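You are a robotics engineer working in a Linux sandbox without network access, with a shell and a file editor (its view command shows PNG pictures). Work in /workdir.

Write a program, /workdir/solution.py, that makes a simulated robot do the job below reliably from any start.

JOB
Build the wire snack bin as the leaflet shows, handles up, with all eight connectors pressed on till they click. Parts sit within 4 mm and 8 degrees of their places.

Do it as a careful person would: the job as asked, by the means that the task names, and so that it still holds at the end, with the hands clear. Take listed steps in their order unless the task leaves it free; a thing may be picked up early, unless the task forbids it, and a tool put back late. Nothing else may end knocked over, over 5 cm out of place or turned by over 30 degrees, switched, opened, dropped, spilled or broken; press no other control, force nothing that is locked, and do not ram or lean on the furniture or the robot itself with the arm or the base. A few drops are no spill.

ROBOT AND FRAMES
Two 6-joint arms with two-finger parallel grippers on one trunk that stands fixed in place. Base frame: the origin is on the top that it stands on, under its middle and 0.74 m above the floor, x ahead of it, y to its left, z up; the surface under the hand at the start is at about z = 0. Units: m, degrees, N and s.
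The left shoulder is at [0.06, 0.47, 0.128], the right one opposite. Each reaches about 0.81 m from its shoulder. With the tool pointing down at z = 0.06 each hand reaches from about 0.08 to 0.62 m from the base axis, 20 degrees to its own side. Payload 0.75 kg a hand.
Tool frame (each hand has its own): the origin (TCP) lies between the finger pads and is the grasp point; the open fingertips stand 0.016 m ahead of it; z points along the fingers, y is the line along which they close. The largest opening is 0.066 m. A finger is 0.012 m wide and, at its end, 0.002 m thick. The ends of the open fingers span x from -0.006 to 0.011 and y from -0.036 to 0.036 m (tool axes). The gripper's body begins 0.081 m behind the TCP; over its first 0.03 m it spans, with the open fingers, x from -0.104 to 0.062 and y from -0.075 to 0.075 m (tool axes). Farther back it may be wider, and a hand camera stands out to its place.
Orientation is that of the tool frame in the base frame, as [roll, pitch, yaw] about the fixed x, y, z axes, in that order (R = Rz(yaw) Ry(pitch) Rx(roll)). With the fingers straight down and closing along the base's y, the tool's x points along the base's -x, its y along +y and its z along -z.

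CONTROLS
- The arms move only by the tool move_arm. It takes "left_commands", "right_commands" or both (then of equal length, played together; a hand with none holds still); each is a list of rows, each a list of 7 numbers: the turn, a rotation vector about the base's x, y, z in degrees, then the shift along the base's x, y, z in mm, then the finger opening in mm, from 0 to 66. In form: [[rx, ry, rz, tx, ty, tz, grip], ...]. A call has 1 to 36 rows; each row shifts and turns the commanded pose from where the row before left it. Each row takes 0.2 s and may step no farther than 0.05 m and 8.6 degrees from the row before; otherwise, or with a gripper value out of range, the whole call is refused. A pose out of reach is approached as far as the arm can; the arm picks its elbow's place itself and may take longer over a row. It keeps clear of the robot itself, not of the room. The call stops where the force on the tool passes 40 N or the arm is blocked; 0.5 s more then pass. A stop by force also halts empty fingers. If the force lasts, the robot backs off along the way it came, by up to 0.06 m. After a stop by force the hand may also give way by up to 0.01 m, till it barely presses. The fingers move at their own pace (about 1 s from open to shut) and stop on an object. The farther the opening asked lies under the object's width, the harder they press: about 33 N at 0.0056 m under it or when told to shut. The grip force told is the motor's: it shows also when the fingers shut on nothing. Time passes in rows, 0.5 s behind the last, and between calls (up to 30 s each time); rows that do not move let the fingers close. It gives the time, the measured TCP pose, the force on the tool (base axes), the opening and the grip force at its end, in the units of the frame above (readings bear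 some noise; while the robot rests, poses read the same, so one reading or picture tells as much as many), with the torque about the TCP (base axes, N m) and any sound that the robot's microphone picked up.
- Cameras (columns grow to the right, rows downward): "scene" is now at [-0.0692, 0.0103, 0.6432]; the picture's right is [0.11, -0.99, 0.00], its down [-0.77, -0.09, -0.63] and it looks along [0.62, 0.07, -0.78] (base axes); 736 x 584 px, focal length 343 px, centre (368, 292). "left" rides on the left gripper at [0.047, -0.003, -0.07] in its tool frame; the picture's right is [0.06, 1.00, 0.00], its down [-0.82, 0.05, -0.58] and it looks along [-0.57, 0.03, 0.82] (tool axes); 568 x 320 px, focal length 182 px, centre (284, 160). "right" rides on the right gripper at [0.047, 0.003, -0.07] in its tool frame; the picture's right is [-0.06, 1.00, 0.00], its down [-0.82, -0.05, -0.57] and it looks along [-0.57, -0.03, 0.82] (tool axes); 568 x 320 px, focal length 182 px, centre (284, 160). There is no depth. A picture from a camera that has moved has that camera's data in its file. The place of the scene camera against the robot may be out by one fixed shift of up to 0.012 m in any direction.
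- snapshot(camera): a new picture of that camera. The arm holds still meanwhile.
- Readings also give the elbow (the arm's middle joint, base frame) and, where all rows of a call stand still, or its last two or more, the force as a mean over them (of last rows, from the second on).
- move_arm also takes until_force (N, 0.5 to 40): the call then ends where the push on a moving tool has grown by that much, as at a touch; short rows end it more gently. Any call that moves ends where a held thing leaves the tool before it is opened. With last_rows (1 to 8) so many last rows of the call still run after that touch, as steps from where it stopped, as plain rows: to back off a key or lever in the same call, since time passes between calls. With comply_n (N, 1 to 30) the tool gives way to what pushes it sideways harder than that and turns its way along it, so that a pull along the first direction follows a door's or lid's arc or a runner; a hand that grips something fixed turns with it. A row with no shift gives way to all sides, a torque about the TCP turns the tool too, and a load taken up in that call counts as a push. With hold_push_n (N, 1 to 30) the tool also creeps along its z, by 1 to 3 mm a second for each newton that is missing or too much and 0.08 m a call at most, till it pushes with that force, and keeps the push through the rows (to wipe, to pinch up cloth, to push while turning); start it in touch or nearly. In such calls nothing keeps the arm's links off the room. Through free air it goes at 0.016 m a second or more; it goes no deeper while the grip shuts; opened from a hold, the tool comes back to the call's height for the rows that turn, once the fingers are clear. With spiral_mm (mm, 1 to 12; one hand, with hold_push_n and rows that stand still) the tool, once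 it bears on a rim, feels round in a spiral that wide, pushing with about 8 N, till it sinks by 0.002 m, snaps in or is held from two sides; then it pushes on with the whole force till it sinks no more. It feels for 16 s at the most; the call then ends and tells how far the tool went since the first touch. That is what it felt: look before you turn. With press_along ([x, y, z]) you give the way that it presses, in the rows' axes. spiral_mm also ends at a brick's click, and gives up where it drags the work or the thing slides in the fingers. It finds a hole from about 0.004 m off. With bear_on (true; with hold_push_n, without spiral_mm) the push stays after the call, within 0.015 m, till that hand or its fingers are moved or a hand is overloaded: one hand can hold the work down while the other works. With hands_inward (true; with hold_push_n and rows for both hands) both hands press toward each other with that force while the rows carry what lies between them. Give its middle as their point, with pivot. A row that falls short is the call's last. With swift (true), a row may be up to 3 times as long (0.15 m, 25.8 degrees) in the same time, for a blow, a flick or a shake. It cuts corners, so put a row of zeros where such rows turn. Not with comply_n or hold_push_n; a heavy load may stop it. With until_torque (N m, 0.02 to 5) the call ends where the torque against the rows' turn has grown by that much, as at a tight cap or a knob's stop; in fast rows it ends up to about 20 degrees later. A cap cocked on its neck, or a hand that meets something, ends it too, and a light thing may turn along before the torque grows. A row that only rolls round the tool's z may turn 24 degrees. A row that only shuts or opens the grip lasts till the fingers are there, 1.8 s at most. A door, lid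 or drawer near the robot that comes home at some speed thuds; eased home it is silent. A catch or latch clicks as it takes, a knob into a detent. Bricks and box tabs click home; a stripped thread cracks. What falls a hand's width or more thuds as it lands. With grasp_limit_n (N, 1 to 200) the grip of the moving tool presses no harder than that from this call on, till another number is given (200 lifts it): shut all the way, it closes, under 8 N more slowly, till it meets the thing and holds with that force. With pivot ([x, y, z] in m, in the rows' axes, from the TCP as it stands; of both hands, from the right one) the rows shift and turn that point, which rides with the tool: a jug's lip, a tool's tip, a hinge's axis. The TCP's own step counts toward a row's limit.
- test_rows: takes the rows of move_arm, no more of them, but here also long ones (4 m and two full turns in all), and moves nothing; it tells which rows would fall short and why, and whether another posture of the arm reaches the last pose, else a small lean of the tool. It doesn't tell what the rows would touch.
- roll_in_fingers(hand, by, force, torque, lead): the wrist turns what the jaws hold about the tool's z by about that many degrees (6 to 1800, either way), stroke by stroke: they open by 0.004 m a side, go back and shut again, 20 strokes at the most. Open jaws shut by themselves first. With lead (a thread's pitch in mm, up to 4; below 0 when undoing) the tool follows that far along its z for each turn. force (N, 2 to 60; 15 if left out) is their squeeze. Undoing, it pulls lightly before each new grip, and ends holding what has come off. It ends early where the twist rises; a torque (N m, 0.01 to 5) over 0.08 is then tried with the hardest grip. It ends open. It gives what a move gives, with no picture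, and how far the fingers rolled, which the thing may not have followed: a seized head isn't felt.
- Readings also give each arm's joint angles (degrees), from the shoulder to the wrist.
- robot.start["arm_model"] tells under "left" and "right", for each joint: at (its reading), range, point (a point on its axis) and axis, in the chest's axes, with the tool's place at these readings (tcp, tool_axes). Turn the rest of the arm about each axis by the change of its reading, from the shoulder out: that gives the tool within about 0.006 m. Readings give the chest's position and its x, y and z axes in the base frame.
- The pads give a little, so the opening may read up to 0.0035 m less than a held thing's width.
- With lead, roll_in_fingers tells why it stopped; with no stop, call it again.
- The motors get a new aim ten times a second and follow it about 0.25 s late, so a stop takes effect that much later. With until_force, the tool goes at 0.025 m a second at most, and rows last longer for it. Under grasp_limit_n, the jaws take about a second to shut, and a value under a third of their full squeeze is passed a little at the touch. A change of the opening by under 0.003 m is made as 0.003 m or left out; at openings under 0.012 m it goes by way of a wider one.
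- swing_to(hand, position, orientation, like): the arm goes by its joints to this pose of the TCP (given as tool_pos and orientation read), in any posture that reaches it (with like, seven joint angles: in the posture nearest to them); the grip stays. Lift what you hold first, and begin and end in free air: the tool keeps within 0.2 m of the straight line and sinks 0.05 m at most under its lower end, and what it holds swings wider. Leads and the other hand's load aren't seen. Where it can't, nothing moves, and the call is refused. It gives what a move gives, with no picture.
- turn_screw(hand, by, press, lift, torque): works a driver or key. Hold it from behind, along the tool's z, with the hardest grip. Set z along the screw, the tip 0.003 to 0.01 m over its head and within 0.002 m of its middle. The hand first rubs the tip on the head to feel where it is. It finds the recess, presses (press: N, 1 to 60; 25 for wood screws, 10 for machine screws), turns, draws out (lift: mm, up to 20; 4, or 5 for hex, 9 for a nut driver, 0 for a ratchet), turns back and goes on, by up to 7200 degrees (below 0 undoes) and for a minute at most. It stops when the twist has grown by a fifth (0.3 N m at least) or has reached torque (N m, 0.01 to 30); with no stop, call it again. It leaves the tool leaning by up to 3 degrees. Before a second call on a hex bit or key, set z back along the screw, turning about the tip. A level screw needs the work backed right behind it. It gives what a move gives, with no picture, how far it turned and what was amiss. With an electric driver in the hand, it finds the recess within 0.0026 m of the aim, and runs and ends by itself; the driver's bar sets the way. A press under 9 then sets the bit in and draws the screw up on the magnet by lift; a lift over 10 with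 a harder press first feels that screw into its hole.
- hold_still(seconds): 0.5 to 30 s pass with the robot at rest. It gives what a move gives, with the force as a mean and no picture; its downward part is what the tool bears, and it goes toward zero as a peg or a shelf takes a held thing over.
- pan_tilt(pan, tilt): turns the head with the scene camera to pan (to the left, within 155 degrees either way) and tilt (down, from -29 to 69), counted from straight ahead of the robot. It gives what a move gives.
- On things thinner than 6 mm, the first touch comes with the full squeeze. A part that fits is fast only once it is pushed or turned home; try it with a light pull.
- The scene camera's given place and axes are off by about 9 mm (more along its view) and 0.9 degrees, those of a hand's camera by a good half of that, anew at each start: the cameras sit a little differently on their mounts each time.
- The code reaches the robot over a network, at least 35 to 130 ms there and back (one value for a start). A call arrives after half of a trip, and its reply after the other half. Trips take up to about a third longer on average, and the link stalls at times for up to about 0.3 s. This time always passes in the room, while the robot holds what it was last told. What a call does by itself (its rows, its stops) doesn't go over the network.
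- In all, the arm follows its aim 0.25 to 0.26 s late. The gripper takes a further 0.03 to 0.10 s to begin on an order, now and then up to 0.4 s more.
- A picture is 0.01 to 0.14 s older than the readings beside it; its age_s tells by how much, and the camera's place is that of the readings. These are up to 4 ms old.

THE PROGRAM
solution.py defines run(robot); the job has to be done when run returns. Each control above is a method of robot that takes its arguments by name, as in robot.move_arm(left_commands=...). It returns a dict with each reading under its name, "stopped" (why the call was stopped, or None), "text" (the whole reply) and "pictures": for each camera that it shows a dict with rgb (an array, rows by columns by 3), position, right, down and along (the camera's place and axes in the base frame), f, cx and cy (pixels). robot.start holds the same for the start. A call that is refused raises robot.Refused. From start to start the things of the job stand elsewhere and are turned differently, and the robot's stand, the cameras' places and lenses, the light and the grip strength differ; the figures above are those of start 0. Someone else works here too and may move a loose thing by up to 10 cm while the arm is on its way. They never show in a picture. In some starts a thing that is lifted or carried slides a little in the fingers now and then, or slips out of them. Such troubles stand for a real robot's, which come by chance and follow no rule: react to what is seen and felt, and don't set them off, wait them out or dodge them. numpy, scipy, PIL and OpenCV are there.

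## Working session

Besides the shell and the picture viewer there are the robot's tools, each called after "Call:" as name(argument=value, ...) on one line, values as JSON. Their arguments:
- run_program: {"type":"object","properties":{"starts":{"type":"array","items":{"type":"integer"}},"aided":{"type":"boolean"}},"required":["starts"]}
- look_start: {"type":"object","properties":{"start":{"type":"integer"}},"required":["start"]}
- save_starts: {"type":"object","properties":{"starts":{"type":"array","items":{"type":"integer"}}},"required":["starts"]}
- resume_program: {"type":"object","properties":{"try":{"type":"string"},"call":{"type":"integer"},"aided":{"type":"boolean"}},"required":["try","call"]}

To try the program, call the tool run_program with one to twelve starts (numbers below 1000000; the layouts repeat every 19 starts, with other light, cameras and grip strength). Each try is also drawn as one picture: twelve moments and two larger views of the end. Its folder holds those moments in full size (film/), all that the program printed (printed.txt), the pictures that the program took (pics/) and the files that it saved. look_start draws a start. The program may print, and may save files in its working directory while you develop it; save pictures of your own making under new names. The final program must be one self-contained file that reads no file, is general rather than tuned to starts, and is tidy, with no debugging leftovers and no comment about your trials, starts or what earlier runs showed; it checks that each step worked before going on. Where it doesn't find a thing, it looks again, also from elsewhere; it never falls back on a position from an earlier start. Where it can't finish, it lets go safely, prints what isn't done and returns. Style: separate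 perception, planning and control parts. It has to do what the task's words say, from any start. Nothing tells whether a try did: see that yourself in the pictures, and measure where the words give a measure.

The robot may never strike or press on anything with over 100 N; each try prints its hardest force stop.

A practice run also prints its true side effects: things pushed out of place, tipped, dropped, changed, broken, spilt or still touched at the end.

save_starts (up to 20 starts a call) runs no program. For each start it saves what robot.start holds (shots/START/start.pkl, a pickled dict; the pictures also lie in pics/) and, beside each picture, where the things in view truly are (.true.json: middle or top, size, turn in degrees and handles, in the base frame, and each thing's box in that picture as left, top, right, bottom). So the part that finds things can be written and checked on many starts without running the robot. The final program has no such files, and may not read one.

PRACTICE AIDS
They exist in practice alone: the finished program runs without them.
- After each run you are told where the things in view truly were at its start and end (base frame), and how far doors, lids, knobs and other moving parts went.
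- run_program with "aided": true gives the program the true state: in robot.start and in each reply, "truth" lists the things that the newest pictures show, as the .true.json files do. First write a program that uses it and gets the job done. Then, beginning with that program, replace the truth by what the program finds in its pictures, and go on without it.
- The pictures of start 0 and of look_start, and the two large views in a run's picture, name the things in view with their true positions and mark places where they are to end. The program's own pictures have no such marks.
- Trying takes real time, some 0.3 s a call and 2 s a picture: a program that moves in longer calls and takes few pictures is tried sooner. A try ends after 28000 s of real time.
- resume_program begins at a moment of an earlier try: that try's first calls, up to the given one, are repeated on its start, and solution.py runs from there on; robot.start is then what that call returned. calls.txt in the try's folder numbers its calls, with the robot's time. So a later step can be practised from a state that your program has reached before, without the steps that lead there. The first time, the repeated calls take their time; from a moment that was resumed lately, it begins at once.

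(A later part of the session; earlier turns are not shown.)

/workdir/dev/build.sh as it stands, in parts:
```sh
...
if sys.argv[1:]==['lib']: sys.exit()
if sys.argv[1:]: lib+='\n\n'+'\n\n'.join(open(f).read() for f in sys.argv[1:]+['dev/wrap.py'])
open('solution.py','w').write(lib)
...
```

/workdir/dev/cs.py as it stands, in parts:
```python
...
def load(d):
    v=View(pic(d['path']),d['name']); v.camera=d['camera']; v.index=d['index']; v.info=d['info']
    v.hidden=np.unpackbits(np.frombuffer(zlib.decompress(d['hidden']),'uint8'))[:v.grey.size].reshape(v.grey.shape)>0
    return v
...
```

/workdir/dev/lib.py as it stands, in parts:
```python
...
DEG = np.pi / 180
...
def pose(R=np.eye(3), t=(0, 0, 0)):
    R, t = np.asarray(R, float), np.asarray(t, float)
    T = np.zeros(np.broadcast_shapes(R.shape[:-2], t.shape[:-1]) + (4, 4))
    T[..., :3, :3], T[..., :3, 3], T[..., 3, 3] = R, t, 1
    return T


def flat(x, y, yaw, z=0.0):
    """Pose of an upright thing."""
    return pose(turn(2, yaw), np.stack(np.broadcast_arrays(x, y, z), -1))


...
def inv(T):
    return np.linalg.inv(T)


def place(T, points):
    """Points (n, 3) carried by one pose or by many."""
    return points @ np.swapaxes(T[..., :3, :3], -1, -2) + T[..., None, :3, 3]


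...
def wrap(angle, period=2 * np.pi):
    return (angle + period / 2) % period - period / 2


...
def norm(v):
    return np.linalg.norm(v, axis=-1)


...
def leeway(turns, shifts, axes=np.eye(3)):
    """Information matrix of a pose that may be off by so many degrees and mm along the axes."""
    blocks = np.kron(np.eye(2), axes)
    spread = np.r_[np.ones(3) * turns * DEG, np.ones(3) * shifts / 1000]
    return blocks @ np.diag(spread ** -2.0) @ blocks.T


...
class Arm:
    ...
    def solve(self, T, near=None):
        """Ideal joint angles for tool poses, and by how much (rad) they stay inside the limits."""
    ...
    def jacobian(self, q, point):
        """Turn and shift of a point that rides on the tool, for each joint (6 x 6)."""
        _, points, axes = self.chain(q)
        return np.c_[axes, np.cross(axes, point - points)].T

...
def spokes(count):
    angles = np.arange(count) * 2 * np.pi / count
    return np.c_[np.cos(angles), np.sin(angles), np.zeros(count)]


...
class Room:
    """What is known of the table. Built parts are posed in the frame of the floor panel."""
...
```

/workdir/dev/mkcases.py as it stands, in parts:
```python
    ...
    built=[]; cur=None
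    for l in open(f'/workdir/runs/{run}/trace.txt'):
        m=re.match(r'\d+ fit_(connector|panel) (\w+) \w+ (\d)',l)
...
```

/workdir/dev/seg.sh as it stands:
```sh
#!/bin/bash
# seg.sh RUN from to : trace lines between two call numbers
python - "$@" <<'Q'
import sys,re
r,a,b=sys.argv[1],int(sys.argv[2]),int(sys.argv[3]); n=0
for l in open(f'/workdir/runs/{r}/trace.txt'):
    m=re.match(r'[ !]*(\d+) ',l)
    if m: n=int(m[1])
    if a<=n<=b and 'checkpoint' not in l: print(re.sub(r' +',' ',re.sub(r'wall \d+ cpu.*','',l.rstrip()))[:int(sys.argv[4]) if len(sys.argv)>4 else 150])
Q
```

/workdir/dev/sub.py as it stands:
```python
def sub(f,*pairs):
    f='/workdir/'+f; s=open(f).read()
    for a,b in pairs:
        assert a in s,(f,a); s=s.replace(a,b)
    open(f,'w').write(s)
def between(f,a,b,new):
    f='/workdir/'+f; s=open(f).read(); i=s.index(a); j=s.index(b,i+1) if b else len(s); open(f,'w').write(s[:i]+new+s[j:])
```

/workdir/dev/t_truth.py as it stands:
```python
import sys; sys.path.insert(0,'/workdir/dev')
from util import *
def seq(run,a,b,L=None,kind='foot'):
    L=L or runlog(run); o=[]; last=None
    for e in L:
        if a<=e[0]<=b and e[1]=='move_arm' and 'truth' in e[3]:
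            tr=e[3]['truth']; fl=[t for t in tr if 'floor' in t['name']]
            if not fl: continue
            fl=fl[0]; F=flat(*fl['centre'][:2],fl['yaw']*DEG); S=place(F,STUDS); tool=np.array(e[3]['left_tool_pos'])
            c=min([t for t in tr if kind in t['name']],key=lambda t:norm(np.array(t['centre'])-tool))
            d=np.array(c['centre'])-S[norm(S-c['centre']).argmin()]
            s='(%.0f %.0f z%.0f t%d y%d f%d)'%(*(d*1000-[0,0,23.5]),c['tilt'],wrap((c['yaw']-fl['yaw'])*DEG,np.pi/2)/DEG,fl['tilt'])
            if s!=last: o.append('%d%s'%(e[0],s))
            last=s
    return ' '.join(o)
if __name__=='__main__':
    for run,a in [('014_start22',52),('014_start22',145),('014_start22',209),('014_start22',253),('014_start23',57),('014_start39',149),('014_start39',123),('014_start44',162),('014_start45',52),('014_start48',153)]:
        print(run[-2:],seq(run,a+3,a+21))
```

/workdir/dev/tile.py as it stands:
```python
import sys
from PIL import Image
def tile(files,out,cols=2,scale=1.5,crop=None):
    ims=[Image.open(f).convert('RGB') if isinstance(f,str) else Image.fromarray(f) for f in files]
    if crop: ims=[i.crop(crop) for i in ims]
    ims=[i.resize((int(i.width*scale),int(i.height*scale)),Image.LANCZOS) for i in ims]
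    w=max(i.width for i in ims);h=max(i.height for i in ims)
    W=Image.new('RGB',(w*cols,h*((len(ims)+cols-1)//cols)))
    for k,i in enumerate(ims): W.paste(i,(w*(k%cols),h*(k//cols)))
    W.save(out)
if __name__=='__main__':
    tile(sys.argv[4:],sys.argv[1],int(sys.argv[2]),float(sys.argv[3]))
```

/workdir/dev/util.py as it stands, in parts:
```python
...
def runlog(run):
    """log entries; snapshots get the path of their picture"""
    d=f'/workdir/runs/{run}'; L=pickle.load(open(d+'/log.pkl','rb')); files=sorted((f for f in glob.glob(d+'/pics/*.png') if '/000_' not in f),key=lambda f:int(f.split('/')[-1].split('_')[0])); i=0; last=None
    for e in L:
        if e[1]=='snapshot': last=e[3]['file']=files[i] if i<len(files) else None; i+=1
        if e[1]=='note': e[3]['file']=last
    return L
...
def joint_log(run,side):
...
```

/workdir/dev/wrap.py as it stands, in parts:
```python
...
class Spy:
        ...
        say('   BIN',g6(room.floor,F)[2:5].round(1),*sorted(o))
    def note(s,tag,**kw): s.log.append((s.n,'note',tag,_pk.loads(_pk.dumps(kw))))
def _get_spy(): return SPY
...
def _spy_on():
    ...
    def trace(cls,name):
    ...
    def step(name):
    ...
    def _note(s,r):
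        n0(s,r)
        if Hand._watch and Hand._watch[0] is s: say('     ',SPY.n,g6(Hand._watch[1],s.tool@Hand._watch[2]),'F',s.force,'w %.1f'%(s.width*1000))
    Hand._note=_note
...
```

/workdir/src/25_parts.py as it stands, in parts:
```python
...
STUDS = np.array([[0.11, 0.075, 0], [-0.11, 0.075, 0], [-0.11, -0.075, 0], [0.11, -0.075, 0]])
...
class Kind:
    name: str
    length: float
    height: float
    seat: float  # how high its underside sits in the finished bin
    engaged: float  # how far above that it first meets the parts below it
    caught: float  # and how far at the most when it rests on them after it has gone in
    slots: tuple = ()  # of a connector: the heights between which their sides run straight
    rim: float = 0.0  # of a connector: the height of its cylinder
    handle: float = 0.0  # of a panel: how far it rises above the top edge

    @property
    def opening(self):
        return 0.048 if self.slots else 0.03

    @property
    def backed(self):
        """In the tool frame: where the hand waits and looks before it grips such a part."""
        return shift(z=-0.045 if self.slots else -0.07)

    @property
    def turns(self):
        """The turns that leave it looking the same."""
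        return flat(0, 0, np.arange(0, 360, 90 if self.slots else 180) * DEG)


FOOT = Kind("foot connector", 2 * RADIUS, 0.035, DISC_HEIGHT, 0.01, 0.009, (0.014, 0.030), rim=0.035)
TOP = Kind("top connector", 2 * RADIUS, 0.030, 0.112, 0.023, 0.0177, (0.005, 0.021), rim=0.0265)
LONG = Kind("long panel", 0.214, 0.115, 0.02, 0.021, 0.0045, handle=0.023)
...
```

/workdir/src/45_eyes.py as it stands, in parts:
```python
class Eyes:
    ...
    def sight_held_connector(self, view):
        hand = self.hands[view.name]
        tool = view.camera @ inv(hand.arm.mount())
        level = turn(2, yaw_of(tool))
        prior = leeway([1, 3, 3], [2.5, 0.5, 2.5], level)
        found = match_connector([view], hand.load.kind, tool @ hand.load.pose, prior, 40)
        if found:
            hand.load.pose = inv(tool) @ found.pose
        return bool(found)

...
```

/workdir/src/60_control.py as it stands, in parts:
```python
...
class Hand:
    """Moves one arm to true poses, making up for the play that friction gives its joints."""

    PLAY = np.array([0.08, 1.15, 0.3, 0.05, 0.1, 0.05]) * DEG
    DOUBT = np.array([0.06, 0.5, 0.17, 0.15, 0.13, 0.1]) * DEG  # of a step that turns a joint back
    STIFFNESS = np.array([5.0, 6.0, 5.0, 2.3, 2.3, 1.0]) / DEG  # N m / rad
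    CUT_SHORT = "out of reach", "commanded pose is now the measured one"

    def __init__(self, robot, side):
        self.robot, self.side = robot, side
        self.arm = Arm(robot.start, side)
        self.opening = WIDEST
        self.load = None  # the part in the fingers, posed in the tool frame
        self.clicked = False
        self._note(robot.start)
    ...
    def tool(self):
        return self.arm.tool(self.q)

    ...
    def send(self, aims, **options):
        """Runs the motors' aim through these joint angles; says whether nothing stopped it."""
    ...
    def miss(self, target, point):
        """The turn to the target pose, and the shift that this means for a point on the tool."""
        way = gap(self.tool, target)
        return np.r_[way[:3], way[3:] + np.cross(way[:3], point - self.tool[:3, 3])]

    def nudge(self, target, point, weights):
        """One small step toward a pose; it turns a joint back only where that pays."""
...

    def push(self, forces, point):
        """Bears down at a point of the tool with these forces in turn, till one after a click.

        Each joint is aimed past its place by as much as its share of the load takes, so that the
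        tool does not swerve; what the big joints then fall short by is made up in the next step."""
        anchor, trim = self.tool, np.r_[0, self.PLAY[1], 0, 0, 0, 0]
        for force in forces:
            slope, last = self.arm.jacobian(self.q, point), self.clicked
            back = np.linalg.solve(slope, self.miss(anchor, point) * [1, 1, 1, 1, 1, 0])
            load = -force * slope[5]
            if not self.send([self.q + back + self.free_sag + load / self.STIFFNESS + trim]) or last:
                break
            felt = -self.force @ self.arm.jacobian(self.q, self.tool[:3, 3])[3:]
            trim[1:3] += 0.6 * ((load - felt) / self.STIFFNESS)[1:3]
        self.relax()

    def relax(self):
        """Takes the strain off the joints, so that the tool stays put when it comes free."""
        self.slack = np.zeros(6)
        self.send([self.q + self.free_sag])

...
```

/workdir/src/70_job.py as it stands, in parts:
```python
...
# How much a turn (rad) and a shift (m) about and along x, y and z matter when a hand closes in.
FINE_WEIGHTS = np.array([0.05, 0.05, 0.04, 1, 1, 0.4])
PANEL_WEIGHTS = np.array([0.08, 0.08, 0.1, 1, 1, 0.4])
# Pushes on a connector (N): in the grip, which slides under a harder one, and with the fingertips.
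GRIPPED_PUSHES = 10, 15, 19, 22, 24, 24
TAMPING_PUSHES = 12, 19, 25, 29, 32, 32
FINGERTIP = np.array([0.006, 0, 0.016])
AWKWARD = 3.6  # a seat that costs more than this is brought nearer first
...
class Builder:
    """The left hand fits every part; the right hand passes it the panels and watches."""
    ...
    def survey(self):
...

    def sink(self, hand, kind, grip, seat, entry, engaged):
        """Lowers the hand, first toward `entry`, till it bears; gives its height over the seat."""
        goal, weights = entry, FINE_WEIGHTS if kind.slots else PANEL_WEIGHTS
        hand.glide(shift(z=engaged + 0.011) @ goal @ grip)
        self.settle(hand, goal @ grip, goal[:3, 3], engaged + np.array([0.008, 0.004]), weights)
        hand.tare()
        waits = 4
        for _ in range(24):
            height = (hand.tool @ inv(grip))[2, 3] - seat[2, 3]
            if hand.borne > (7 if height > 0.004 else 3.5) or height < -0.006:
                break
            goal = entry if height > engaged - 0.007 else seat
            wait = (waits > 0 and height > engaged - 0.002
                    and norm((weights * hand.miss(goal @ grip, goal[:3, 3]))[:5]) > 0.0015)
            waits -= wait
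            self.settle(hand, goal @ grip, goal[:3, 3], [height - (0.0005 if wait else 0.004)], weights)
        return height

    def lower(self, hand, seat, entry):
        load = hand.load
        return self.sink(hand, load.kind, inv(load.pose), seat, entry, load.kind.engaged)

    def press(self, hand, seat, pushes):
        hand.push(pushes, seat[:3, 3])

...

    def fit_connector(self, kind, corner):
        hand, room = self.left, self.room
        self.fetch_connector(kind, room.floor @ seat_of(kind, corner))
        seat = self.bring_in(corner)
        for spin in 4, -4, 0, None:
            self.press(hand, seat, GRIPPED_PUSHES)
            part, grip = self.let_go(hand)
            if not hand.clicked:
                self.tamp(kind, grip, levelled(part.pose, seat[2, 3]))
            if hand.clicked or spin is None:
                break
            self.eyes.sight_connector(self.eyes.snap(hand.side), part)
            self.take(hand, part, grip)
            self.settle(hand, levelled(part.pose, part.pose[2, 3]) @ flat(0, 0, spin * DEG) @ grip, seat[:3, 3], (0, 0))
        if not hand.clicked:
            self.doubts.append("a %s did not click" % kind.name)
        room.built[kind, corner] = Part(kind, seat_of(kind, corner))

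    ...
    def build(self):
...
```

```bash
cd /workdir && cat > /tmp/g.py <<'E'
import sys; sys.path.insert(0,'/workdir/dev')
from t_truth import *
import re
for run,a,b in [('014_start44',168,229),('014_start23',64,88),('014_start23',178,255),('014_start39',157,232),('014_start22',220,240)]:
    L=runlog(run); tr=open(f'/workdir/runs/{run}/trace.txt').read()
    ev=[(int(m[1]),m[2]) for m in re.finditer(r'^[ !]*(\d+) (press|tamp|take|let_go|heard)',tr,re.M) if a<=int(m[1])<=b]
    F={e[0]:e[3]['left_ft_force'][2] for e in L if e[1]=='move_arm'}
    o=[]
    for (n,w),(m,_) in zip([(a,'')]+ev,ev+[(b,'')]):
        if w!='let_go' or 1: o.append('%s%s %s'%(w.upper(),'<%.0f>'%max([F.get(k,0) for k in range(n+1,m+1)]+[0]) if w=='press' else '',re.sub(r'\d+\(','(',seq(run,n+1,m,L)).replace(' f0','').split(') ')[-1]))
    print(run[-2:],' '.join(o))
E
python /tmp/g.py | cut -c1-700
```

```text
44   PRESS<21> (0 -1 z4 t0 y0) LET_GO (0 -1 z4 t0 y0) TAMP (1 -1 z4 t1 y0) PRESS<34> (2 -1 z2 t8 y0) TAKE (1 1 z2 t7 y0) PRESS<23> (1 1 z4 t6 y0) LET_GO (1 1 z2 t6 y0) TAMP (1 1 z2 t6 y0) PRESS<28> (0 -0 z0 t1 y0) HEARD (0 -0 z0 t1 y0)
23  (-0 -0 z6 t2 y0) PRESS<18> (-0 -0 z2 t1 y0) LET_GO (-0 -0 z2 t1 y0) TAMP (-0 -0 z2 t1 y0) PRESS<20> (-0 1 z2 t4 y0) HEARD (-0 1 z0 t2 y0)
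23  (0 1 z6 t3 y-3) PRESS<22> (0 2 z4 t5 y0) LET_GO (0 2 z4 t5 y0) TAMP (0 1 z4 t4 y0) PRESS<33> (1 2 z2 t6 y0) TAKE (1 2 z2 t2 y2) PRESS<24> (0 2 z2 t5 y0) LET_GO (0 2 z2 t5 y0) TAMP (1 2 z2 t5 y0) PRESS<30> (1 2 z2 t5 y0) TAKE (-0 1 z2 t4 y0) PRESS<18> (-0 1 z2 t4 y0) HEARD (-0 1 z2 t4 y0) LET_GO 
39   PRESS<25> (0 -1 z6 t2 y-3) LET_GO (0 -1 z6 t2 y-3) TAMP (1 -2 z4 t5 y-2) PRESS<29> (0 -4 z4 t12 y0) TAKE (-0 -3 z4 t11 y0) PRESS<24> (1 -3 z4 t11 y0) LET_GO (1 -3 z4 t11 y0) TAMP (1 -3 z4 t11 y0) PRESS<37> (2 1 z2 t7 y0) TAKE (-1 1 z2 t3 y-2) PRESS<16> (-1 1 z2 t3 y-2) HEARD (-1 1 z2 t3 y-2) LET_GO 
22  (0 1 z4 t3 y0) LET_GO (0 1 z4 t3 y0) TAMP (0 -0 z4 t1 y0) PRESS<19> (0 1 z0 t1 y0) HEARD (0 -0 z0 t1 y0)
```

```bash
cd /workdir && dev/seg.sh 014_start44 58 72 100; dev/seg.sh 014_start44 242 254 100; python - <<'E'
import sys; sys.path.insert(0,'/workdir/dev')
from util import *
for n,aim,q,F,rows in joint_log('014_start44','left'):
    if 58<=n<=68 : print(n,q/DEG,(aim-q)/DEG)
E
```

```text
 58 sight_floor scene#23 True [ 0. -0.06 0. ] cost 46 n 1
 58 sight_floor left#24 False [0. 0. 0.] cost 46 n 1
 58 sight_held_connector left#24 False [0. 0. 0. 0. 0. 0.]
58 sink left foot connector 
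 59 [ 0.32 0.44 -0.2 1.02 1.69 18.83] F [ 4.8 -1.9 -0.4] w 34.8
 60 [-0.05 -0.17 -0.29 1.66 0.1 20.54] F [ 5.4 -2.7 0.2] w 34.8
 61 [-0.22 -0.52 0.12 -0.28 -1.11 14.91] F [ 4.8 -2.2 -0.3] w 34.8
 62 [-0.28 -0.69 0.01 -0.55 -1.06 12.63] F [ 4.7 -2.7 -0.7] w 34.8
 63 [-0.36 -1.04 -0.16 -0.63 -0.77 8.24] F [ 5.1 -3.1 -0.1] w 35.1
 64 [-0.74 -1.75 -0.12 -0.7 -0.71 8.22] F [ 4.3 -1.7 2.2] w 34.8
 65 [-0.64 -1.96 -0.15 -0.45 -0.84 8.14] F [ 4.3 -3.5 -0.7] w 34.8
 66 [-0.56 -1.99 -0.2 -0.7 -0.66 8.26] F [ 4.2 -2.8 0.6] w 34.8
 67 [-0.59 -2.04 -0.23 -0.67 -0.68 8.24] F [ 4.5 -2.9 0. ] w 34.8
 68 [-0.11 -2.01 0.15 -1.57 0.33 8.24] F [ 2.1 -1.5 -1. ] w 34.8
 69 [-0.93 -1.88 -0.41 -0.21 -0.12 7.43] F [ 2.2 -1.9 3.3] w 34.8
 70 [-1.13 -2.09 -0.53 0.07 -0.09 6.75] F [ 0.6 -1.5 4.6] w 34.8
 71 [-1.58 -2.39 -0.59 0.28 -0.27 5.62] F [-0.3 -2.2 6.6] w 34.8
 72 [-1.82 -2.59 -0.5 0.21 -0.35 5.51] F [-0.8 0.1 6.7] w 34.8
 242 sight_floor scene#40 True [ 2.37 -3.19 4.46] cost 59 n 5
 242 sight_floor left#41 True [-0.09 0.1 -0.07] cost 62 n 5
 242 sight_held_connector left#41 True [-2.06 -0.32 -5.14 -0.41 0.02 0.36]
242 sink left foot connector 
 243 [ 0.26 -0.02 0.46 0.36 0.1 21.28] F [ 4.1 -5.1 -0.1] w 34.8
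 244 [ 0.01 -0.04 -0.2 -0.12 0.19 17.65] F [ 5.2 -5.5 -0.4] w 34.8
 245 [-0.6 0.05 -0.21 0.02 0.4 14.53] F [ 4.2 -5. 0.5] w 34.8
 246 [-0.94 -0.1 -0.31 0.39 -0.72 14.43] F [ 3.4 -4.8 -0.3] w 34.8
 247 [-0.96 -0.09 -0.47 -0.14 -0.34 10.98] F [ 4.8 -4.6 0.3] w 34.8
 248 [-1.29 -0.43 -0.4 1. -1.23 9.65] F [0.5 0.5 1.9] w 34.8
 249 [-1.47 -0.64 -0.23 1.08 -0.96 8.63] F [ 4.5 -5. 0. ] w 34.8
 250 [-1.49 -0.69 -0.54 -0.03 -0.19 8.4 ] F [ 6.3 -6.3 1.9] w 34.8
 251 [-1.52 -0.72 -0.57 -0.02 -0.19 8.28] F [ 4.9 -5.7 -0.4] w 34.8
 252 [-1.5 -0.71 -0.59 -0.22 0.03 8.45] F [ 5.4 -7.1 1.6] w 34.8
 253 [-1.77 -0.89 -0.73 -0.26 -0.12 8.04] F [ 6.7 -6.6 2. ] w 34.8
 254 [-1.99 -0.97 -0.64 -0.28 -0.07 7.41] F [ 3.6 -4.7 3.9] w 34.8
59 [-30.18  39.65  65.38   7.8   57.9  -34.3 ] [-0.31 -2.14 -0.91  0.38  0.45 -0.51]
60 [-30.28  39.29  65.83   7.9   57.12 -34.5 ] [-0.37 -2.05 -0.63  0.41  0.42 -0.77]
61 [-30.57  39.19  67.22   8.4   55.63 -35.71] [-0.15 -1.95 -0.72  0.09  0.48 -0.08]
62 [-30.58  39.14  67.79   8.5   54.92 -35.8 ] [-0.14 -1.9  -0.5   0.31  0.2  -0.17]
63 [-30.59  39.13  68.78   8.79  53.6  -36.01] [-0.13 -1.89 -0.68  0.38  0.48 -0.21]
64 [-30.62  38.56  70.     9.1   52.21 -36.5 ] [-0.1  -1.33 -1.12  0.39  0.84 -0.09]
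65 [-30.69  38.54  70.1    9.4   52.02 -36.71] [-0.03 -1.31 -1.2   0.3   1.03  0.02]
66 [-30.72  38.48  70.2    9.48  52.01 -36.71] [-0.   -1.24 -1.24  0.42  1.04 -0.13]
67 [-30.71  38.45  70.28   9.49  51.9  -36.71] [-0.01 -1.21 -1.29  0.6   1.15 -0.35]
68 [-30.88  38.44  70.29  10.11  52.32 -37.41] [ 0.16 -1.2  -1.26  0.18  0.73  0.13]
```

```bash
cd /workdir && cat > /tmp/e4.py <<'E'
import sys; sys.path.insert(0,'/workdir/dev')
from sub import *
between('src/60_control.py','    def push(self','    def relax(self','''    def push(self, pushes, point):
        """Bears down at a point of the tool with each (force, wiggle) in turn, till something clicks.

        Each joint is aimed past its place by as much as its share of the load takes, so that the
        tool does not swerve; what the big joints then fall short by is made up in the next step."""
        anchor, trim = self.tool, np.r_[0, self.PLAY[1], 0, 0, 0, 0]
        for force, wiggle in pushes:
            slope = self.arm.jacobian(self.q, point)
            shoves, twists = wiggle * self.WIGGLE if wiggle else np.zeros((2, 1, 6))
            steps = np.linalg.solve(slope, (self.miss(anchor, point) * [1, 1, 1, 1, 1, 0] + twists).T).T
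            loads = shoves @ slope - force * slope[5]
            if (not self.send(self.q + steps + self.free_sag + loads / self.STIFFNESS + trim)
                    or self.clicked):
                break
            felt = -self.force @ self.arm.jacobian(self.q, self.tool[:3, 3])[3:]
            trim[1:3] += 0.6 * ((loads[-1] - felt) / self.STIFFNESS)[1:3]
        self.relax()

''')
sub('src/60_control.py',
('''    CUT_SHORT =''','''    WIGGLE = np.zeros((2, 20, 6))  # sideways shoves (N) all round, and twists about the vertical
    WIGGLE[0, 1:-1, 3:] = 4 * np.tile(spokes(6), (3, 1))
    WIGGLE[1, 1:-1, 2] = 3 * DEG * spokes(18)[:, 1]
    CUT_SHORT ='''))
sub('src/70_job.py',
('''# Pushes on a connector (N): in the grip, which slides under a harder one, and with the fingertips.
GRIPPED_PUSHES = 10, 15, 19, 22, 24, 24
TAMPING_PUSHES = 12, 19, 25, 29, 32, 32
''','''# Pushes (N, wiggle) on a connector: in the grip, which slides under harder ones, and with the tips.
GRIPPED_PUSHES = (10, 0), (15, 0), (19, 0), (19, 0.7), (21, 1), (23, 1.3), (25, 1.6), (27, 1.6), (28, 1)
TAMPING_PUSHES = (12, 0), (19, 0), (25, 0), (29, 0), (32, 0), (32, 0)
'''),
('FINE_WEIGHTS = np.array([0.05, 0.05, 0.04, 1, 1, 0.4])','FINE_WEIGHTS = np.array([0.07, 0.07, 0.05, 1, 1, 0.4])'),
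('''(7 if height > 0.004 else 3.5) or height < -0.006:''','''(7 if height > 0.004 else 3.5) or height < tight:'''),
('''seat, entry, engaged):''','''seat, entry, engaged, tight=-0.006):'''),
('''seat, entry, load.kind.engaged)''','''seat, entry, load.kind.engaged, load.kind.tight)'''),
('''            self.press(hand, seat, GRIPPED_PUSHES)
''','''            self.press(hand, seat, GRIPPED_PUSHES)
            if hand.clicked and kind is TOP:
                self.square(seat)
'''),
('''    def fit_connector(self''','''    def square(self, seat):
        """Moves the top connector in the hand right over its stud, which stands its wall upright."""
        hand, grip = self.left, inv(self.left.load.pose)
        for _ in range(3):
            top = hand.tool @ hand.load.pose
            if norm((top - seat)[:2, 3]) < 0.001:
                break
            goal = pose(top[:3, :3], np.r_[seat[:2, 3], top[2, 3] - 0.0005])
            hand.nudge(goal @ grip, goal[:3, 3], FINE_WEIGHTS)

    def fit_connector(self'''))
sub('src/25_parts.py',
('''    slots: tuple''','''    tight: float = -0.006  # and from where on it only goes in under a push
    slots: tuple'''),
('0.01, 0.009, (0.014','0.01, 0.009, 0.0088, (0.014'),
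('0.0177, (0.005','0.0177, 0.002, (0.005'))
sub('src/45_eyes.py',('leeway([1, 3, 3], [2.5, 0.5, 2.5], level)','leeway([0.7, 1.2, 3], [2.5, 0.5, 2.5], level)'))
sub('dev/wrap.py',
("""'F',s.force,'w %.1f'%(s.width*1000))""","""'F',s.force,'w %.1f'%(s.width*1000),SPY.held(s))"""),
("""    def note(s,tag""","""    def held(s,h):
        fl=[t for t in s.truth if 'floor' in t['name']]; cs=[t for t in s.truth if 'connector' in t['name'] and 'tray' not in t['name']]
        if not fl or not cs: return ''
        fl=fl[0]; S=place(flat(*fl['centre'][:2],fl['yaw']*DEG),STUDS); c=min(cs,key=lambda t:norm(t['centre']-h.tool[:3,3]))
        d=c['centre']-S[norm(S-c['centre']).argmin()]
        return '(%.0f %.0f z%.0f t%d y%d)'%(*(d*1000-[0,0,23.5 if 'foot' in c['name'] else 127]),c['tilt'],wrap((c['yaw']-fl['yaw'])*DEG,np.pi/2)/DEG)
    def note(s,tag"""))
E
python /tmp/e4.py; cat > dev/expf.py <<'E'
LIMIT=1500
def run(robot):
    b=Builder(robot); b.survey()
    bare=Room.bare_seats
    f0=Builder.fetch_panel
    def stop(*a): raise SystemExit('feet done')
    b.fit_panel=stop
    Builder.__getstate__=lambda s:{k:v for k,v in s.__dict__.items() if k!='fit_panel'}
    b.build()
E
cat dev/build.sh; cat /tmp/smoke.py | head -30; dev/build.sh dev/expf.py; python -c "import solution"
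```

```text
#!/bin/bash
# build.sh            -> final solution.py
# build.sh dev/x.py   -> solution.py with the dev wrapper and an experiment
cd /workdir
python - "$@" <<'P'
import sys,glob
parts=[open(f).read().strip('\n') for f in sorted(glob.glob('src/*.py'))]
lib='\n\n\n'.join(parts)+'\n'
open('dev/lib.py','w').write(lib)
if sys.argv[1:]==['lib']: sys.exit()
if sys.argv[1:]: lib+='\n\n'+'\n\n'.join(open(f).read() for f in sys.argv[1:]+['dev/wrap.py'])
open('solution.py','w').write(lib)
P
import sys,pickle; sys.path.insert(0,'/workdir/dev')
from lib import *
for s in range(19):
    st=pickle.load(open(f'/workdir/shots/{s}/start.pkl','rb'))
    class R:
        start=st
        def snapshot(s,camera): return st
        def pan_tilt(s,**k): print('pan',end=' ')
    b=Builder(R())
    try: b.look_over_table(); print(s,b.room.floor[:2,3].round(3),end='; ')
    except Trouble as e: print(s,e)
```

Call:
run_program(starts=[22,23,39,43,44,45,46,48], aided=true)

```text
start 22: the program ran to its end; ended at 282 s after 167 calls; force stops 0; side effects: none; picture: runs/015_start22/film.png
truly, at the start (base frame, m): wire floor panel middle [0.534, 0.12, 0.008], turned -8.0 degrees; long wire panel middle [0.522, -0.233, 0.073], turned 165.0 degrees; short wire panel middle [0.534, -0.187, 0.062], turned 165.0 degrees; long wire panel middle [0.547, -0.14, 0.073], turned 165.0 degrees; short wire panel middle [0.559, -0.094, 0.062], turned 165.0 degrees; foot connector middle [0.596, 0.393, 0.022], turned -113.0 degrees; top connector middle [0.526, 0.395, 0.019], turned 90.0 degrees; foot connector middle [0.655, 0.495, 0.022], turned 125.0 degrees; top connector middle [0.377, 0.487, 0.015], turned 83.0 degrees; foot connector middle [0.392, 0.403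, 0.018], turned -79.0 degrees; top connector middle [0.459, 0.395, 0.019], turned 90.0 degrees; foot connector middle [0.474, 0.486, 0.022], turned -135.0 degrees; top connector middle [0.535, 0.446, 0.019], turned -3.0 degrees; wire bin leaflet middle [0.232, 0.025, 0.133], turned 85.0 degrees; panel tray middle [0.54, -0.166, 0.011], turned 75.0 degrees; connector tray middle [0.56, 0.435, 0.006], turned 90.0 degrees
truly, at the end (base frame, m): wire floor panel middle [0.462, 0.178, 0.008], turned -94.0 degrees; long wire panel middle [0.522, -0.233, 0.073], turned 165.0 degrees; short wire panel middle [0.534, -0.187, 0.062], turned 165.0 degrees; long wire panel middle [0.547, -0.14, 0.073], turned 165.0 degrees; short wire panel middle [0.559, -0.094, 0.062], turned 165.0 degrees; foot connector middle [0.528, 0.063, 0.024], turned -95.0 degrees; top connector middle [0.526, 0.395, 0.019], turned 90.0 degrees; foot connector middle [0.379, 0.074, 0.024], turned -6.0 degrees; top connector middle [0.377, 0.487, 0.015], turned 83.0 degrees; foot connector middle [0.545, 0.282, 0.024], turned -96.0 degrees; top connector middle [0.459, 0.395, 0.019], turned 90.0 degrees; foot connector middle [0.395, 0.293, 0.024], turned -4.0 degrees; top connector middle [0.535, 0.446, 0.019], turned -3.0 degrees; panel tray middle [0.54, -0.166, 0.011], turned 75.0 degrees; wire bin leaflet middle [0.232, 0.025, 0.133], turned 85.0 degrees; connector tray middle [0.56, 0.435, 0.006], turned 90.0 degrees
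Traceback (most recent call last):
  File "solution.py", line 2340, in run
    try: _run(SPY)
         ~~~~^^^^^
  File "solution.py", line 2232, in run
    b.build()
    ~~~~~~~^^
  File "solution.py", line 2323, in w
    try: return f(s,*a,**k)
                ~^^^^^^^^^^
  File "solution.py", line 2202, in build
    (self.fit_connector if kind.slots else self.fit_panel)(kind, index)
    ~~~~~~~~~~~~~~~~~~~~~~~~~~~~~~~~~~~~~~~~~~~~~~~~~~~~~~^^^^^^^^^^^^^
  File "solution.py", line 2229, in stop
    def stop(*a): raise SystemExit('feet done')
                  ^^^^^^^^^^^^^^^^^^^^^^^^^^^^^
SystemExit: feet done

calls 167 pics 35 wall 350 cpu 19

start 23: the program ran to its end; ended at 254 s after 151 calls; force stops 0; side effects: none; picture: runs/015_start23/film.png
truly, at the start (base frame, m): wire floor panel middle [0.55, 0.002, 0.008], turned -105.0 degrees; long wire panel middle [0.561, -0.368, 0.073], turned -173.0 degrees; short wire panel middle [0.555, -0.321, 0.062], turned -173.0 degrees; long wire panel middle [0.55, -0.273, 0.073], turned -173.0 degrees; short wire panel middle [0.544, -0.226, 0.062], turned -173.0 degrees; foot connector middle [0.597, 0.302, 0.022], turned -99.0 degrees; top connector middle [0.377, 0.344, 0.015], turned 92.0 degrees; foot connector middle [0.672, 0.364, 0.022], turned 38.0 degrees; top connector middle [0.528, 0.369, 0.019], turned 76.0 degrees; foot connector middle [0.531, 0.269, 0.022], turned -178.0 degrees; top connector middle [0.471, 0.251, 0.019], turned 90.0 degrees; foot connector middle [0.616, 0.368, 0.022], turned -179.0 degrees; top connector middle [0.46, 0.359, 0.019], turned 81.0 degrees; wire bin leaflet middle [0.258, -0.069, 0.133], turned 92.0 degrees; panel tray middle [0.553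, -0.299, 0.011], turned 97.0 degrees
truly, at the end (base frame, m): wire floor panel middle [0.47, 0.038, 0.008], turned -89.0 degrees; long wire panel middle [0.561, -0.368, 0.073], turned -173.0 degrees; short wire panel middle [0.555, -0.321, 0.062], turned -173.0 degrees; long wire panel middle [0.55, -0.273, 0.073], turned -173.0 degrees; short wire panel middle [0.544, -0.226, 0.062], turned -173.0 degrees; foot connector middle [0.392, 0.146, 0.024], turned -90.0 degrees; foot connector middle [0.398, -0.075, 0.024], turned 3.0 degrees; top connector middle [0.528, 0.369, 0.019], turned 76.0 degrees; foot connector middle [0.548, -0.07, 0.024], turned -89.0 degrees; foot connector middle [0.542, 0.15, 0.024], turned -178.0 degrees; wire bin leaflet middle [0.258, -0.069, 0.133], turned 92.0 degrees; panel tray middle [0.553, -0.299, 0.011], turned 97.0 degrees; connector tray middle [0.572, 0.292, 0.006], turned 90.0 degrees
Traceback (most recent call last):
  File "solution.py", line 2340, in run
    try: _run(SPY)
         ~~~~^^^^^
  File "solution.py", line 2232, in run
    b.build()
    ~~~~~~~^^
  File "solution.py", line 2323, in w
    try: return f(s,*a,**k)
                ~^^^^^^^^^^
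  File "solution.py", line 2202, in build
    (self.fit_connector if kind.slots else self.fit_panel)(kind, index)
    ~~~~~~~~~~~~~~~~~~~~~~~~~~~~~~~~~~~~~~~~~~~~~~~~~~~~~~^^^^^^^^^^^^^
  File "solution.py", line 2229, in stop
    def stop(*a): raise SystemExit('feet done')
                  ^^^^^^^^^^^^^^^^^^^^^^^^^^^^^
SystemExit: feet done

calls 151 pics 33 wall 302 cpu 15

start 39: the program ran to its end; ended at 337 s after 185 calls; force stops 0; side effects: none; picture: runs/015_start39/film.png
truly, at the start (base frame, m): wire floor panel middle [0.505, 0.113, 0.008], turned 126.0 degrees; long wire panel middle [0.486, -0.285, 0.073], turned 173.0 degrees; short wire panel middle [0.492, -0.238, 0.062], turned 173.0 degrees; long wire panel middle [0.498, -0.19, 0.073], turned 173.0 degrees; short wire panel middle [0.504, -0.142, 0.062], turned 173.0 degrees; foot connector middle [0.623, 0.412, 0.022], turned 108.0 degrees; top connector middle [0.322, 0.375, 0.015], turned 3.0 degrees; foot connector middle [0.614, 0.479, 0.022], turned -125.0 degrees; top connector middle [0.494, 0.486, 0.019], turned -48.0 degrees; foot connector middle [0.558, 0.386, 0.022], turned 93.0 degrees; top connector middle [0.337, 0.457, 0.015], turned -149.0 degrees; foot connector middle [0.554, 0.466, 0.022], turned 93.0 degrees; top connector middle [0.42, 0.459, 0.019], turned 93.0 degrees; wire bin leaflet middle [0.191, 0.087, 0.133], turned 87.0 degrees; connector tray middle [0.523, 0.424, 0.006], turned 93.0 degrees; panel tray middle [0.495, -0.216, 0.011], turned 83.0 degrees
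truly, at the end (base frame, m): wire floor panel middle [0.406, 0.176, 0.008], turned 90.0 degrees; long wire panel middle [0.486, -0.285, 0.073], turned 173.0 degrees; short wire panel middle [0.492, -0.238, 0.062], turned 173.0 degrees; long wire panel middle [0.498, -0.19, 0.073], turned 173.0 degrees; short wire panel middle [0.504, -0.142, 0.062], turned 173.0 degrees; foot connector middle [0.48, 0.287, 0.024], turned 88.0 degrees; top connector middle [0.322, 0.375, 0.015], turned 3.0 degrees; foot connector middle [0.482, 0.067, 0.024], turned 90.0 degrees; foot connector middle [0.332, 0.066, 0.025], turned 90.0 degrees; top connector middle [0.337, 0.457, 0.015], turned -149.0 degrees; foot connector middle [0.33, 0.286, 0.024], turned 179.0 degrees; top connector middle [0.42, 0.459, 0.019], turned 93.0 degrees; wire bin leaflet middle [0.191, 0.087, 0.133], turned 87.0 degrees; panel tray middle [0.495, -0.216, 0.011], turned 83.0 degrees; connector tray middle [0.523, 0.424, 0.006], turned 93.0 degrees
Setback: no foot connector is to be seen
Traceback (most recent call last):
  File "solution.py", line 2340, in run
    try: _run(SPY)
         ~~~~^^^^^
  File "solution.py", line 2232, in run
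    b.build()
    ~~~~~~~^^
  File "solution.py", line 2323, in w
    try: return f(s,*a,**k)
                ~^^^^^^^^^^
  File "solution.py", line 2202, in build
    (self.fit_connector if kind.slots else self.fit_panel)(kind, index)
    ~~~~~~~~~~~~~~~~~~~~~~~~~~~~~~~~~~~~~~~~~~~~~~~~~~~~~~^^^^^^^^^^^^^
  File "solution.py", line 2229, in stop
    def stop(*a): raise SystemExit('feet done')
                  ^^^^^^^^^^^^^^^^^^^^^^^^^^^^^
SystemExit: feet done

calls 185 pics 45 wall 393 cpu 30

start 43: the program ran to its end; ended at 285 s after 155 calls; force stops 0; side effects: none; picture: runs/015_start43/film.png
truly, at the start (base frame, m): wire floor panel middle [0.497, 0.131, 0.008], turned 19.0 degrees; long wire panel middle [0.527, -0.263, 0.073], turned 176.0 degrees; short wire panel middle [0.531, -0.215, 0.062], turned 176.0 degrees; long wire panel middle [0.535, -0.167, 0.073], turned 176.0 degrees; short wire panel middle [0.538, -0.12, 0.062], turned 176.0 degrees; foot connector middle [0.618, 0.347, 0.022], turned 91.0 degrees; top connector middle [0.484, 0.346, 0.019], turned 91.0 degrees; foot connector middle [0.561, 0.455, 0.022], turned -30.0 degrees; top connector middle [0.409, 0.415, 0.019], turned 180.0 degrees; foot connector middle [0.551, 0.346, 0.022], turned 91.0 degrees; top connector middle [0.414, 0.468, 0.019], turned -48.0 degrees; foot connector middle [0.502, 0.446, 0.022], turned -80.0 degrees; top connector middle [0.346, 0.382, 0.015], turned 31.0 degrees; wire bin leaflet middle [0.175, 0.115, 0.133], turned 90.0 degrees; panel tray middle [0.533, -0.194, 0.011], turned 86.0 degrees; connector tray middle [0.517, 0.386, 0.006], turned 91.0 degrees
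truly, at the end (base frame, m): wire floor panel middle [0.417, 0.17, 0.008], turned -2.0 degrees; long wire panel middle [0.527, -0.263, 0.073], turned 176.0 degrees; short wire panel middle [0.531, -0.215, 0.062], turned 176.0 degrees; long wire panel middle [0.535, -0.167, 0.073], turned 176.0 degrees; short wire panel middle [0.538, -0.12, 0.062], turned 176.0 degrees; foot connector middle [0.523, 0.091, 0.024], turned 88.0 degrees; top connector middle [0.484, 0.346, 0.019], turned 91.0 degrees; foot connector middle [0.53, 0.241, 0.024], turned -5.0 degrees; top connector middle [0.409, 0.415, 0.019], turned 180.0 degrees; foot connector middle [0.31, 0.25, 0.024], turned -94.0 degrees; top connector middle [0.414, 0.468, 0.019], turned -48.0 degrees; foot connector middle [0.304, 0.1, 0.024], turned 178.0 degrees; top connector middle [0.346, 0.382, 0.015], turned 31.0 degrees; panel tray middle [0.533, -0.194, 0.011], turned 86.0 degrees; connector tray middle [0.517, 0.386, 0.006], turned 91.0 degrees; wire bin leaflet middle [0.175, 0.115, 0.133], turned 90.0 degrees
Traceback (most recent call last):
  File "solution.py", line 2340, in run
    try: _run(SPY)
         ~~~~^^^^^
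  File "solution.py", line 2232, in run
    b.build()
    ~~~~~~~^^
  File "solution.py", line 2323, in w
    try: return f(s,*a,**k)
                ~^^^^^^^^^^
  File "solution.py", line 2202, in build
    (self.fit_connector if kind.slots else self.fit_panel)(kind, index)
    ~~~~~~~~~~~~~~~~~~~~~~~~~~~~~~~~~~~~~~~~~~~~~~~~~~~~~~^^^^^^^^^^^^^
  File "solution.py", line 2229, in stop
    def stop(*a): raise SystemExit('feet done')
                  ^^^^^^^^^^^^^^^^^^^^^^^^^^^^^
SystemExit: feet done

calls 155 pics 34 wall 346 cpu 19

start 44: the program ran to its end; ended at 262 s after 163 calls; force stops 0; side effects: none; picture: runs/015_start44/film.png
truly, at the start (base frame, m): wire floor panel middle [0.518, 0.072, 0.008], turned 98.0 degrees; long wire panel middle [0.464, -0.288, 0.073], turned 176.0 degrees; short wire panel middle [0.467, -0.241, 0.062], turned 176.0 degrees; long wire panel middle [0.471, -0.192, 0.073], turned 176.0 degrees; short wire panel middle [0.474, -0.145, 0.062], turned 176.0 degrees; foot connector middle [0.621, 0.342, 0.022], turned 86.0 degrees; top connector middle [0.487, 0.393, 0.019], turned 142.0 degrees; foot connector middle [0.549, 0.347, 0.022], turned -159.0 degrees; top connector middle [0.502, 0.469, 0.019], turned 60.0 degrees; foot connector middle [0.339, 0.459, 0.018], turned 155.0 degrees; top connector middle [0.631, 0.44, 0.019], turned 130.0 degrees; foot connector middle [0.324, 0.374, 0.018], turned -177.0 degrees; top connector middle [0.426, 0.435, 0.019], turned 86.0 degrees; wire bin leaflet middle [0.173, 0.019, 0.133], turned 95.0 degrees; connector tray middle [0.524, 0.388, 0.006], turned 86.0 degrees; panel tray middle [0.469, -0.219, 0.011], turned 86.0 degrees
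truly, at the end (base frame, m): wire floor panel middle [0.397, 0.136, 0.008], turned 93.0 degrees; long wire panel middle [0.464, -0.288, 0.073], turned 176.0 degrees; short wire panel middle [0.467, -0.241, 0.062], turned 176.0 degrees; long wire panel middle [0.471, -0.192, 0.073], turned 176.0 degrees; short wire panel middle [0.474, -0.145, 0.062], turned 176.0 degrees; foot connector middle [0.328, 0.022, 0.024], turned 92.0 degrees; foot connector middle [0.478, 0.031, 0.024], turned -177.0 degrees; foot connector middle [0.465, 0.25, 0.024], turned 91.0 degrees; top connector middle [0.631, 0.44, 0.019], turned 130.0 degrees; foot connector middle [0.315, 0.242, 0.024], turned -177.0 degrees; panel tray middle [0.469, -0.219, 0.011], turned 86.0 degrees; wire bin leaflet middle [0.173, 0.019, 0.133], turned 95.0 degrees; connector tray middle [0.524, 0.388, 0.006], turned 86.0 degrees
Traceback (most recent call last):
  File "solution.py", line 2340, in run
    try: _run(SPY)
         ~~~~^^^^^
  File "solution.py", line 2232, in run
    b.build()
    ~~~~~~~^^
  File "solution.py", line 2323, in w
    try: return f(s,*a,**k)
                ~^^^^^^^^^^
  File "solution.py", line 2202, in build
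    (self.fit_connector if kind.slots else self.fit_panel)(kind, index)
    ~~~~~~~~~~~~~~~~~~~~~~~~~~~~~~~~~~~~~~~~~~~~~~~~~~~~~~^^^^^^^^^^^^^
  File "solution.py", line 2229, in stop
    def stop(*a): raise SystemExit('feet done')
                  ^^^^^^^^^^^^^^^^^^^^^^^^^^^^^
SystemExit: feet done

calls 163 pics 36 wall 314 cpu 19

start 45: the program ran to its end; ended at 253 s after 151 calls; force stops 0; side effects: none; picture: runs/015_start45/film.png
truly, at the start (base frame, m): wire floor panel middle [0.51, 0.154, 0.008], turned -34.0 degrees; long wire panel middle [0.519, -0.2, 0.073], turned -175.0 degrees; short wire panel middle [0.515, -0.153, 0.062], turned -175.0 degrees; long wire panel middle [0.511, -0.104, 0.073], turned -175.0 degrees; short wire panel middle [0.507, -0.057, 0.062], turned -175.0 degrees; foot connector middle [0.606, 0.431, 0.022], turned -16.0 degrees; top connector middle [0.469, 0.419, 0.019], turned 4.0 degrees; foot connector middle [0.609, 0.518, 0.022], turned 159.0 degrees; top connector middle [0.348, 0.492, 0.015], turned 18.0 degrees; foot connector middle [0.543, 0.395, 0.022], turned 90.0 degrees; top connector middle [0.417, 0.519, 0.019], turned -45.0 degrees; foot connector middle [0.514, 0.503, 0.022], turned 106.0 degrees; top connector middle [0.324, 0.431, 0.015], turned 163.0 degrees; wire bin leaflet middle [0.2, 0.099, 0.133], turned 100.0 degrees; connector tray middle [0.51, 0.435, 0.006], turned 90.0 degrees; panel tray middle [0.513, -0.131, 0.011], turned 95.0 degrees
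truly, at the end (base frame, m): wire floor panel middle [0.434, 0.204, 0.008], turned 1.0 degrees; long wire panel middle [0.519, -0.2, 0.073], turned -175.0 degrees; short wire panel middle [0.515, -0.153, 0.062], turned -175.0 degrees; long wire panel middle [0.511, -0.104, 0.073], turned -175.0 degrees; short wire panel middle [0.507, -0.057, 0.062], turned -175.0 degrees; foot connector middle [0.322, 0.277, 0.024], turned 3.0 degrees; top connector middle [0.469, 0.419, 0.019], turned 4.0 degrees; foot connector middle [0.545, 0.131, 0.024], turned 92.0 degrees; top connector middle [0.348, 0.492, 0.015], turned 18.0 degrees; foot connector middle [0.325, 0.127, 0.024], turned -89.0 degrees; top connector middle [0.417, 0.519, 0.019], turned -45.0 degrees; foot connector middle [0.542, 0.281, 0.025], turned 92.0 degrees; top connector middle [0.324, 0.431, 0.015], turned 163.0 degrees; panel tray middle [0.513, -0.131, 0.011], turned 95.0 degrees; connector tray middle [0.51, 0.435, 0.006], turned 90.0 degrees; wire bin leaflet middle [0.2, 0.099, 0.133], turned 100.0 degrees
Traceback (most recent call last):
  File "solution.py", line 2340, in run
    try: _run(SPY)
         ~~~~^^^^^
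  File "solution.py", line 2232, in run
    b.build()
    ~~~~~~~^^
  File "solution.py", line 2323, in w
    try: return f(s,*a,**k)
                ~^^^^^^^^^^
  File "solution.py", line 2202, in build
    (self.fit_connector if kind.slots else self.fit_panel)(kind, index)
    ~~~~~~~~~~~~~~~~~~~~~~~~~~~~~~~~~~~~~~~~~~~~~~~~~~~~~~^^^^^^^^^^^^^
  File "solution.py", line 2229, in stop
    def stop(*a): raise SystemExit('feet done')
                  ^^^^^^^^^^^^^^^^^^^^^^^^^^^^^
SystemExit: feet done

calls 151 pics 33 wall 306 cpu 17

start 46: the program ran to its end; ended at 318 s after 174 calls; force stops 0; side effects: none; picture: runs/015_start46/film.png
truly, at the start (base frame, m): wire floor panel middle [0.493, 0.085, 0.008], turned 148.0 degrees; long wire panel middle [0.516, -0.286, 0.073], turned 178.0 degrees; short wire panel middle [0.518, -0.238, 0.062], turned 178.0 degrees; long wire panel middle [0.519, -0.19, 0.073], turned 178.0 degrees; short wire panel middle [0.521, -0.142, 0.062], turned 178.0 degrees; foot connector middle [0.33, 0.479, 0.018], turned 123.0 degrees; top connector middle [0.475, 0.341, 0.019], turned 90.0 degrees; foot connector middle [0.599, 0.399, 0.022], turned -52.0 degrees; top connector middle [0.417, 0.345, 0.019], turned 132.0 degrees; foot connector middle [0.542, 0.342, 0.022], turned 90.0 degrees; top connector middle [0.408, 0.425, 0.019], turned -170.0 degrees; foot connector middle [0.542, 0.422, 0.022], turned 90.0 degrees; top connector middle [0.332, 0.385, 0.015], turned -162.0 degrees; wire bin leaflet middle [0.207, 0.124, 0.133], turned 88.0 degrees; connector tray middle [0.509, 0.381, 0.006], turned 90.0 degrees; panel tray middle [0.518, -0.216, 0.011], turned 88.0 degrees
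truly, at the end (base frame, m): wire floor panel middle [0.449, 0.171, 0.008], turned -178.0 degrees; long wire panel middle [0.516, -0.286, 0.073], turned 178.0 degrees; short wire panel middle [0.518, -0.238, 0.062], turned 178.0 degrees; long wire panel middle [0.519, -0.19, 0.073], turned 178.0 degrees; short wire panel middle [0.521, -0.142, 0.062], turned 178.0 degrees; foot connector middle [0.336, 0.243, 0.024], turned 4.0 degrees; top connector middle [0.475, 0.341, 0.019], turned 90.0 degrees; foot connector middle [0.341, 0.093, 0.024], turned -88.0 degrees; top connector middle [0.417, 0.345, 0.019], turned 132.0 degrees; foot connector middle [0.556, 0.25, 0.024], turned 91.0 degrees; top connector middle [0.408, 0.425, 0.019], turned -170.0 degrees; foot connector middle [0.561, 0.1, 0.024], turned 2.0 degrees; top connector middle [0.332, 0.385, 0.015], turned -162.0 degrees; connector tray middle [0.509, 0.381, 0.006], turned 90.0 degrees; panel tray middle [0.518, -0.216, 0.011], turned 88.0 degrees; wire bin leaflet middle [0.207, 0.124, 0.133], turned 88.0 degrees
Traceback (most recent call last):
  File "solution.py", line 2340, in run
    try: _run(SPY)
         ~~~~^^^^^
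  File "solution.py", line 2232, in run
    b.build()
    ~~~~~~~^^
  File "solution.py", line 2323, in w
    try: return f(s,*a,**k)
                ~^^^^^^^^^^
  File "solution.py", line 2202, in build
    (self.fit_connector if kind.slots else self.fit_panel)(kind, index)
    ~~~~~~~~~~~~~~~~~~~~~~~~~~~~~~~~~~~~~~~~~~~~~~~~~~~~~~^^^^^^^^^^^^^
  File "solution.py", line 2229, in stop
    def stop(*a): raise SystemExit('feet done')
                  ^^^^^^^^^^^^^^^^^^^^^^^^^^^^^
SystemExit: feet done

calls 174 pics 35 wall 396 cpu 20

start 48: the program ran to its end; ended at 289 s after 179 calls; force stops 0; side effects: none; picture: runs/015_start48/film.png
truly, at the start (base frame, m): wire floor panel middle [0.608, -0.029, 0.008], turned 96.0 degrees; long wire panel middle [0.515, -0.396, 0.073], turned 156.0 degrees; short wire panel middle [0.534, -0.352, 0.062], turned 156.0 degrees; long wire panel middle [0.553, -0.308, 0.073], turned 156.0 degrees; short wire panel middle [0.572, -0.264, 0.062], turned 156.0 degrees; foot connector middle [0.39, 0.287, 0.018], turned -71.0 degrees; top connector middle [0.527, 0.277, 0.019], turned -74.0 degrees; foot connector middle [0.656, 0.359, 0.022], turned -4.0 degrees; top connector middle [0.519, 0.372, 0.019], turned 87.0 degrees; foot connector middle [0.633, 0.269, 0.022], turned 2.0 degrees; top connector middle [0.578, 0.369, 0.019], turned -153.0 degrees; foot connector middle [0.375, 0.388, 0.018], turned -166.0 degrees; top connector middle [0.468, 0.339, 0.019], turned 88.0 degrees; wire bin leaflet middle [0.213, -0.093, 0.133], turned 75.0 degrees; connector tray middle [0.567, 0.295, 0.006], turned 88.0 degrees; panel tray middle [0.543, -0.332, 0.011], turned 66.0 degrees
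truly, at the end (base frame, m): wire floor panel middle [0.461, 0.056, 0.008], turned 82.0 degrees; long wire panel middle [0.515, -0.396, 0.073], turned 156.0 degrees; short wire panel middle [0.534, -0.352, 0.062], turned 156.0 degrees; long wire panel middle [0.553, -0.308, 0.073], turned 156.0 degrees; short wire panel middle [0.572, -0.264, 0.062], turned 156.0 degrees; top connector middle [0.527, 0.277, 0.019], turned -74.0 degrees; foot connector middle [0.372, -0.043, 0.024], turned -98.0 degrees; foot connector middle [0.52, -0.063, 0.024], turned -98.0 degrees; top connector middle [0.578, 0.369, 0.019], turned -153.0 degrees; foot connector middle [0.401, 0.175, 0.025], turned -100.0 degrees; top connector middle [0.468, 0.339, 0.019], turned 88.0 degrees; wire bin leaflet middle [0.213, -0.093, 0.133], turned 75.0 degrees; panel tray middle [0.543, -0.332, 0.011], turned 66.0 degrees; connector tray middle [0.567, 0.295, 0.006], turned 88.0 degrees
Traceback (most recent call last):
  File "solution.py", line 2340, in run
    try: _run(SPY)
         ~~~~^^^^^
  File "solution.py", line 2232, in run
    b.build()
    ~~~~~~~^^
  File "solution.py", line 2323, in w
    try: return f(s,*a,**k)
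                ~^^^^^^^^^^
  File "solution.py", line 2202, in build
    (self.fit_connector if kind.slots else self.fit_panel)(kind, index)
    ~~~~~~~~~~~~~~~~~~~~~~~~~~~~~~~~~~~~~~~~~~~~~~~~~~~~~~^^^^^^^^^^^^^
  File "solution.py", line 2229, in stop
    def stop(*a): raise SystemExit('feet done')
                  ^^^^^^^^^^^^^^^^^^^^^^^^^^^^^
SystemExit: feet done

calls 179 pics 37 wall 347 cpu 18
```

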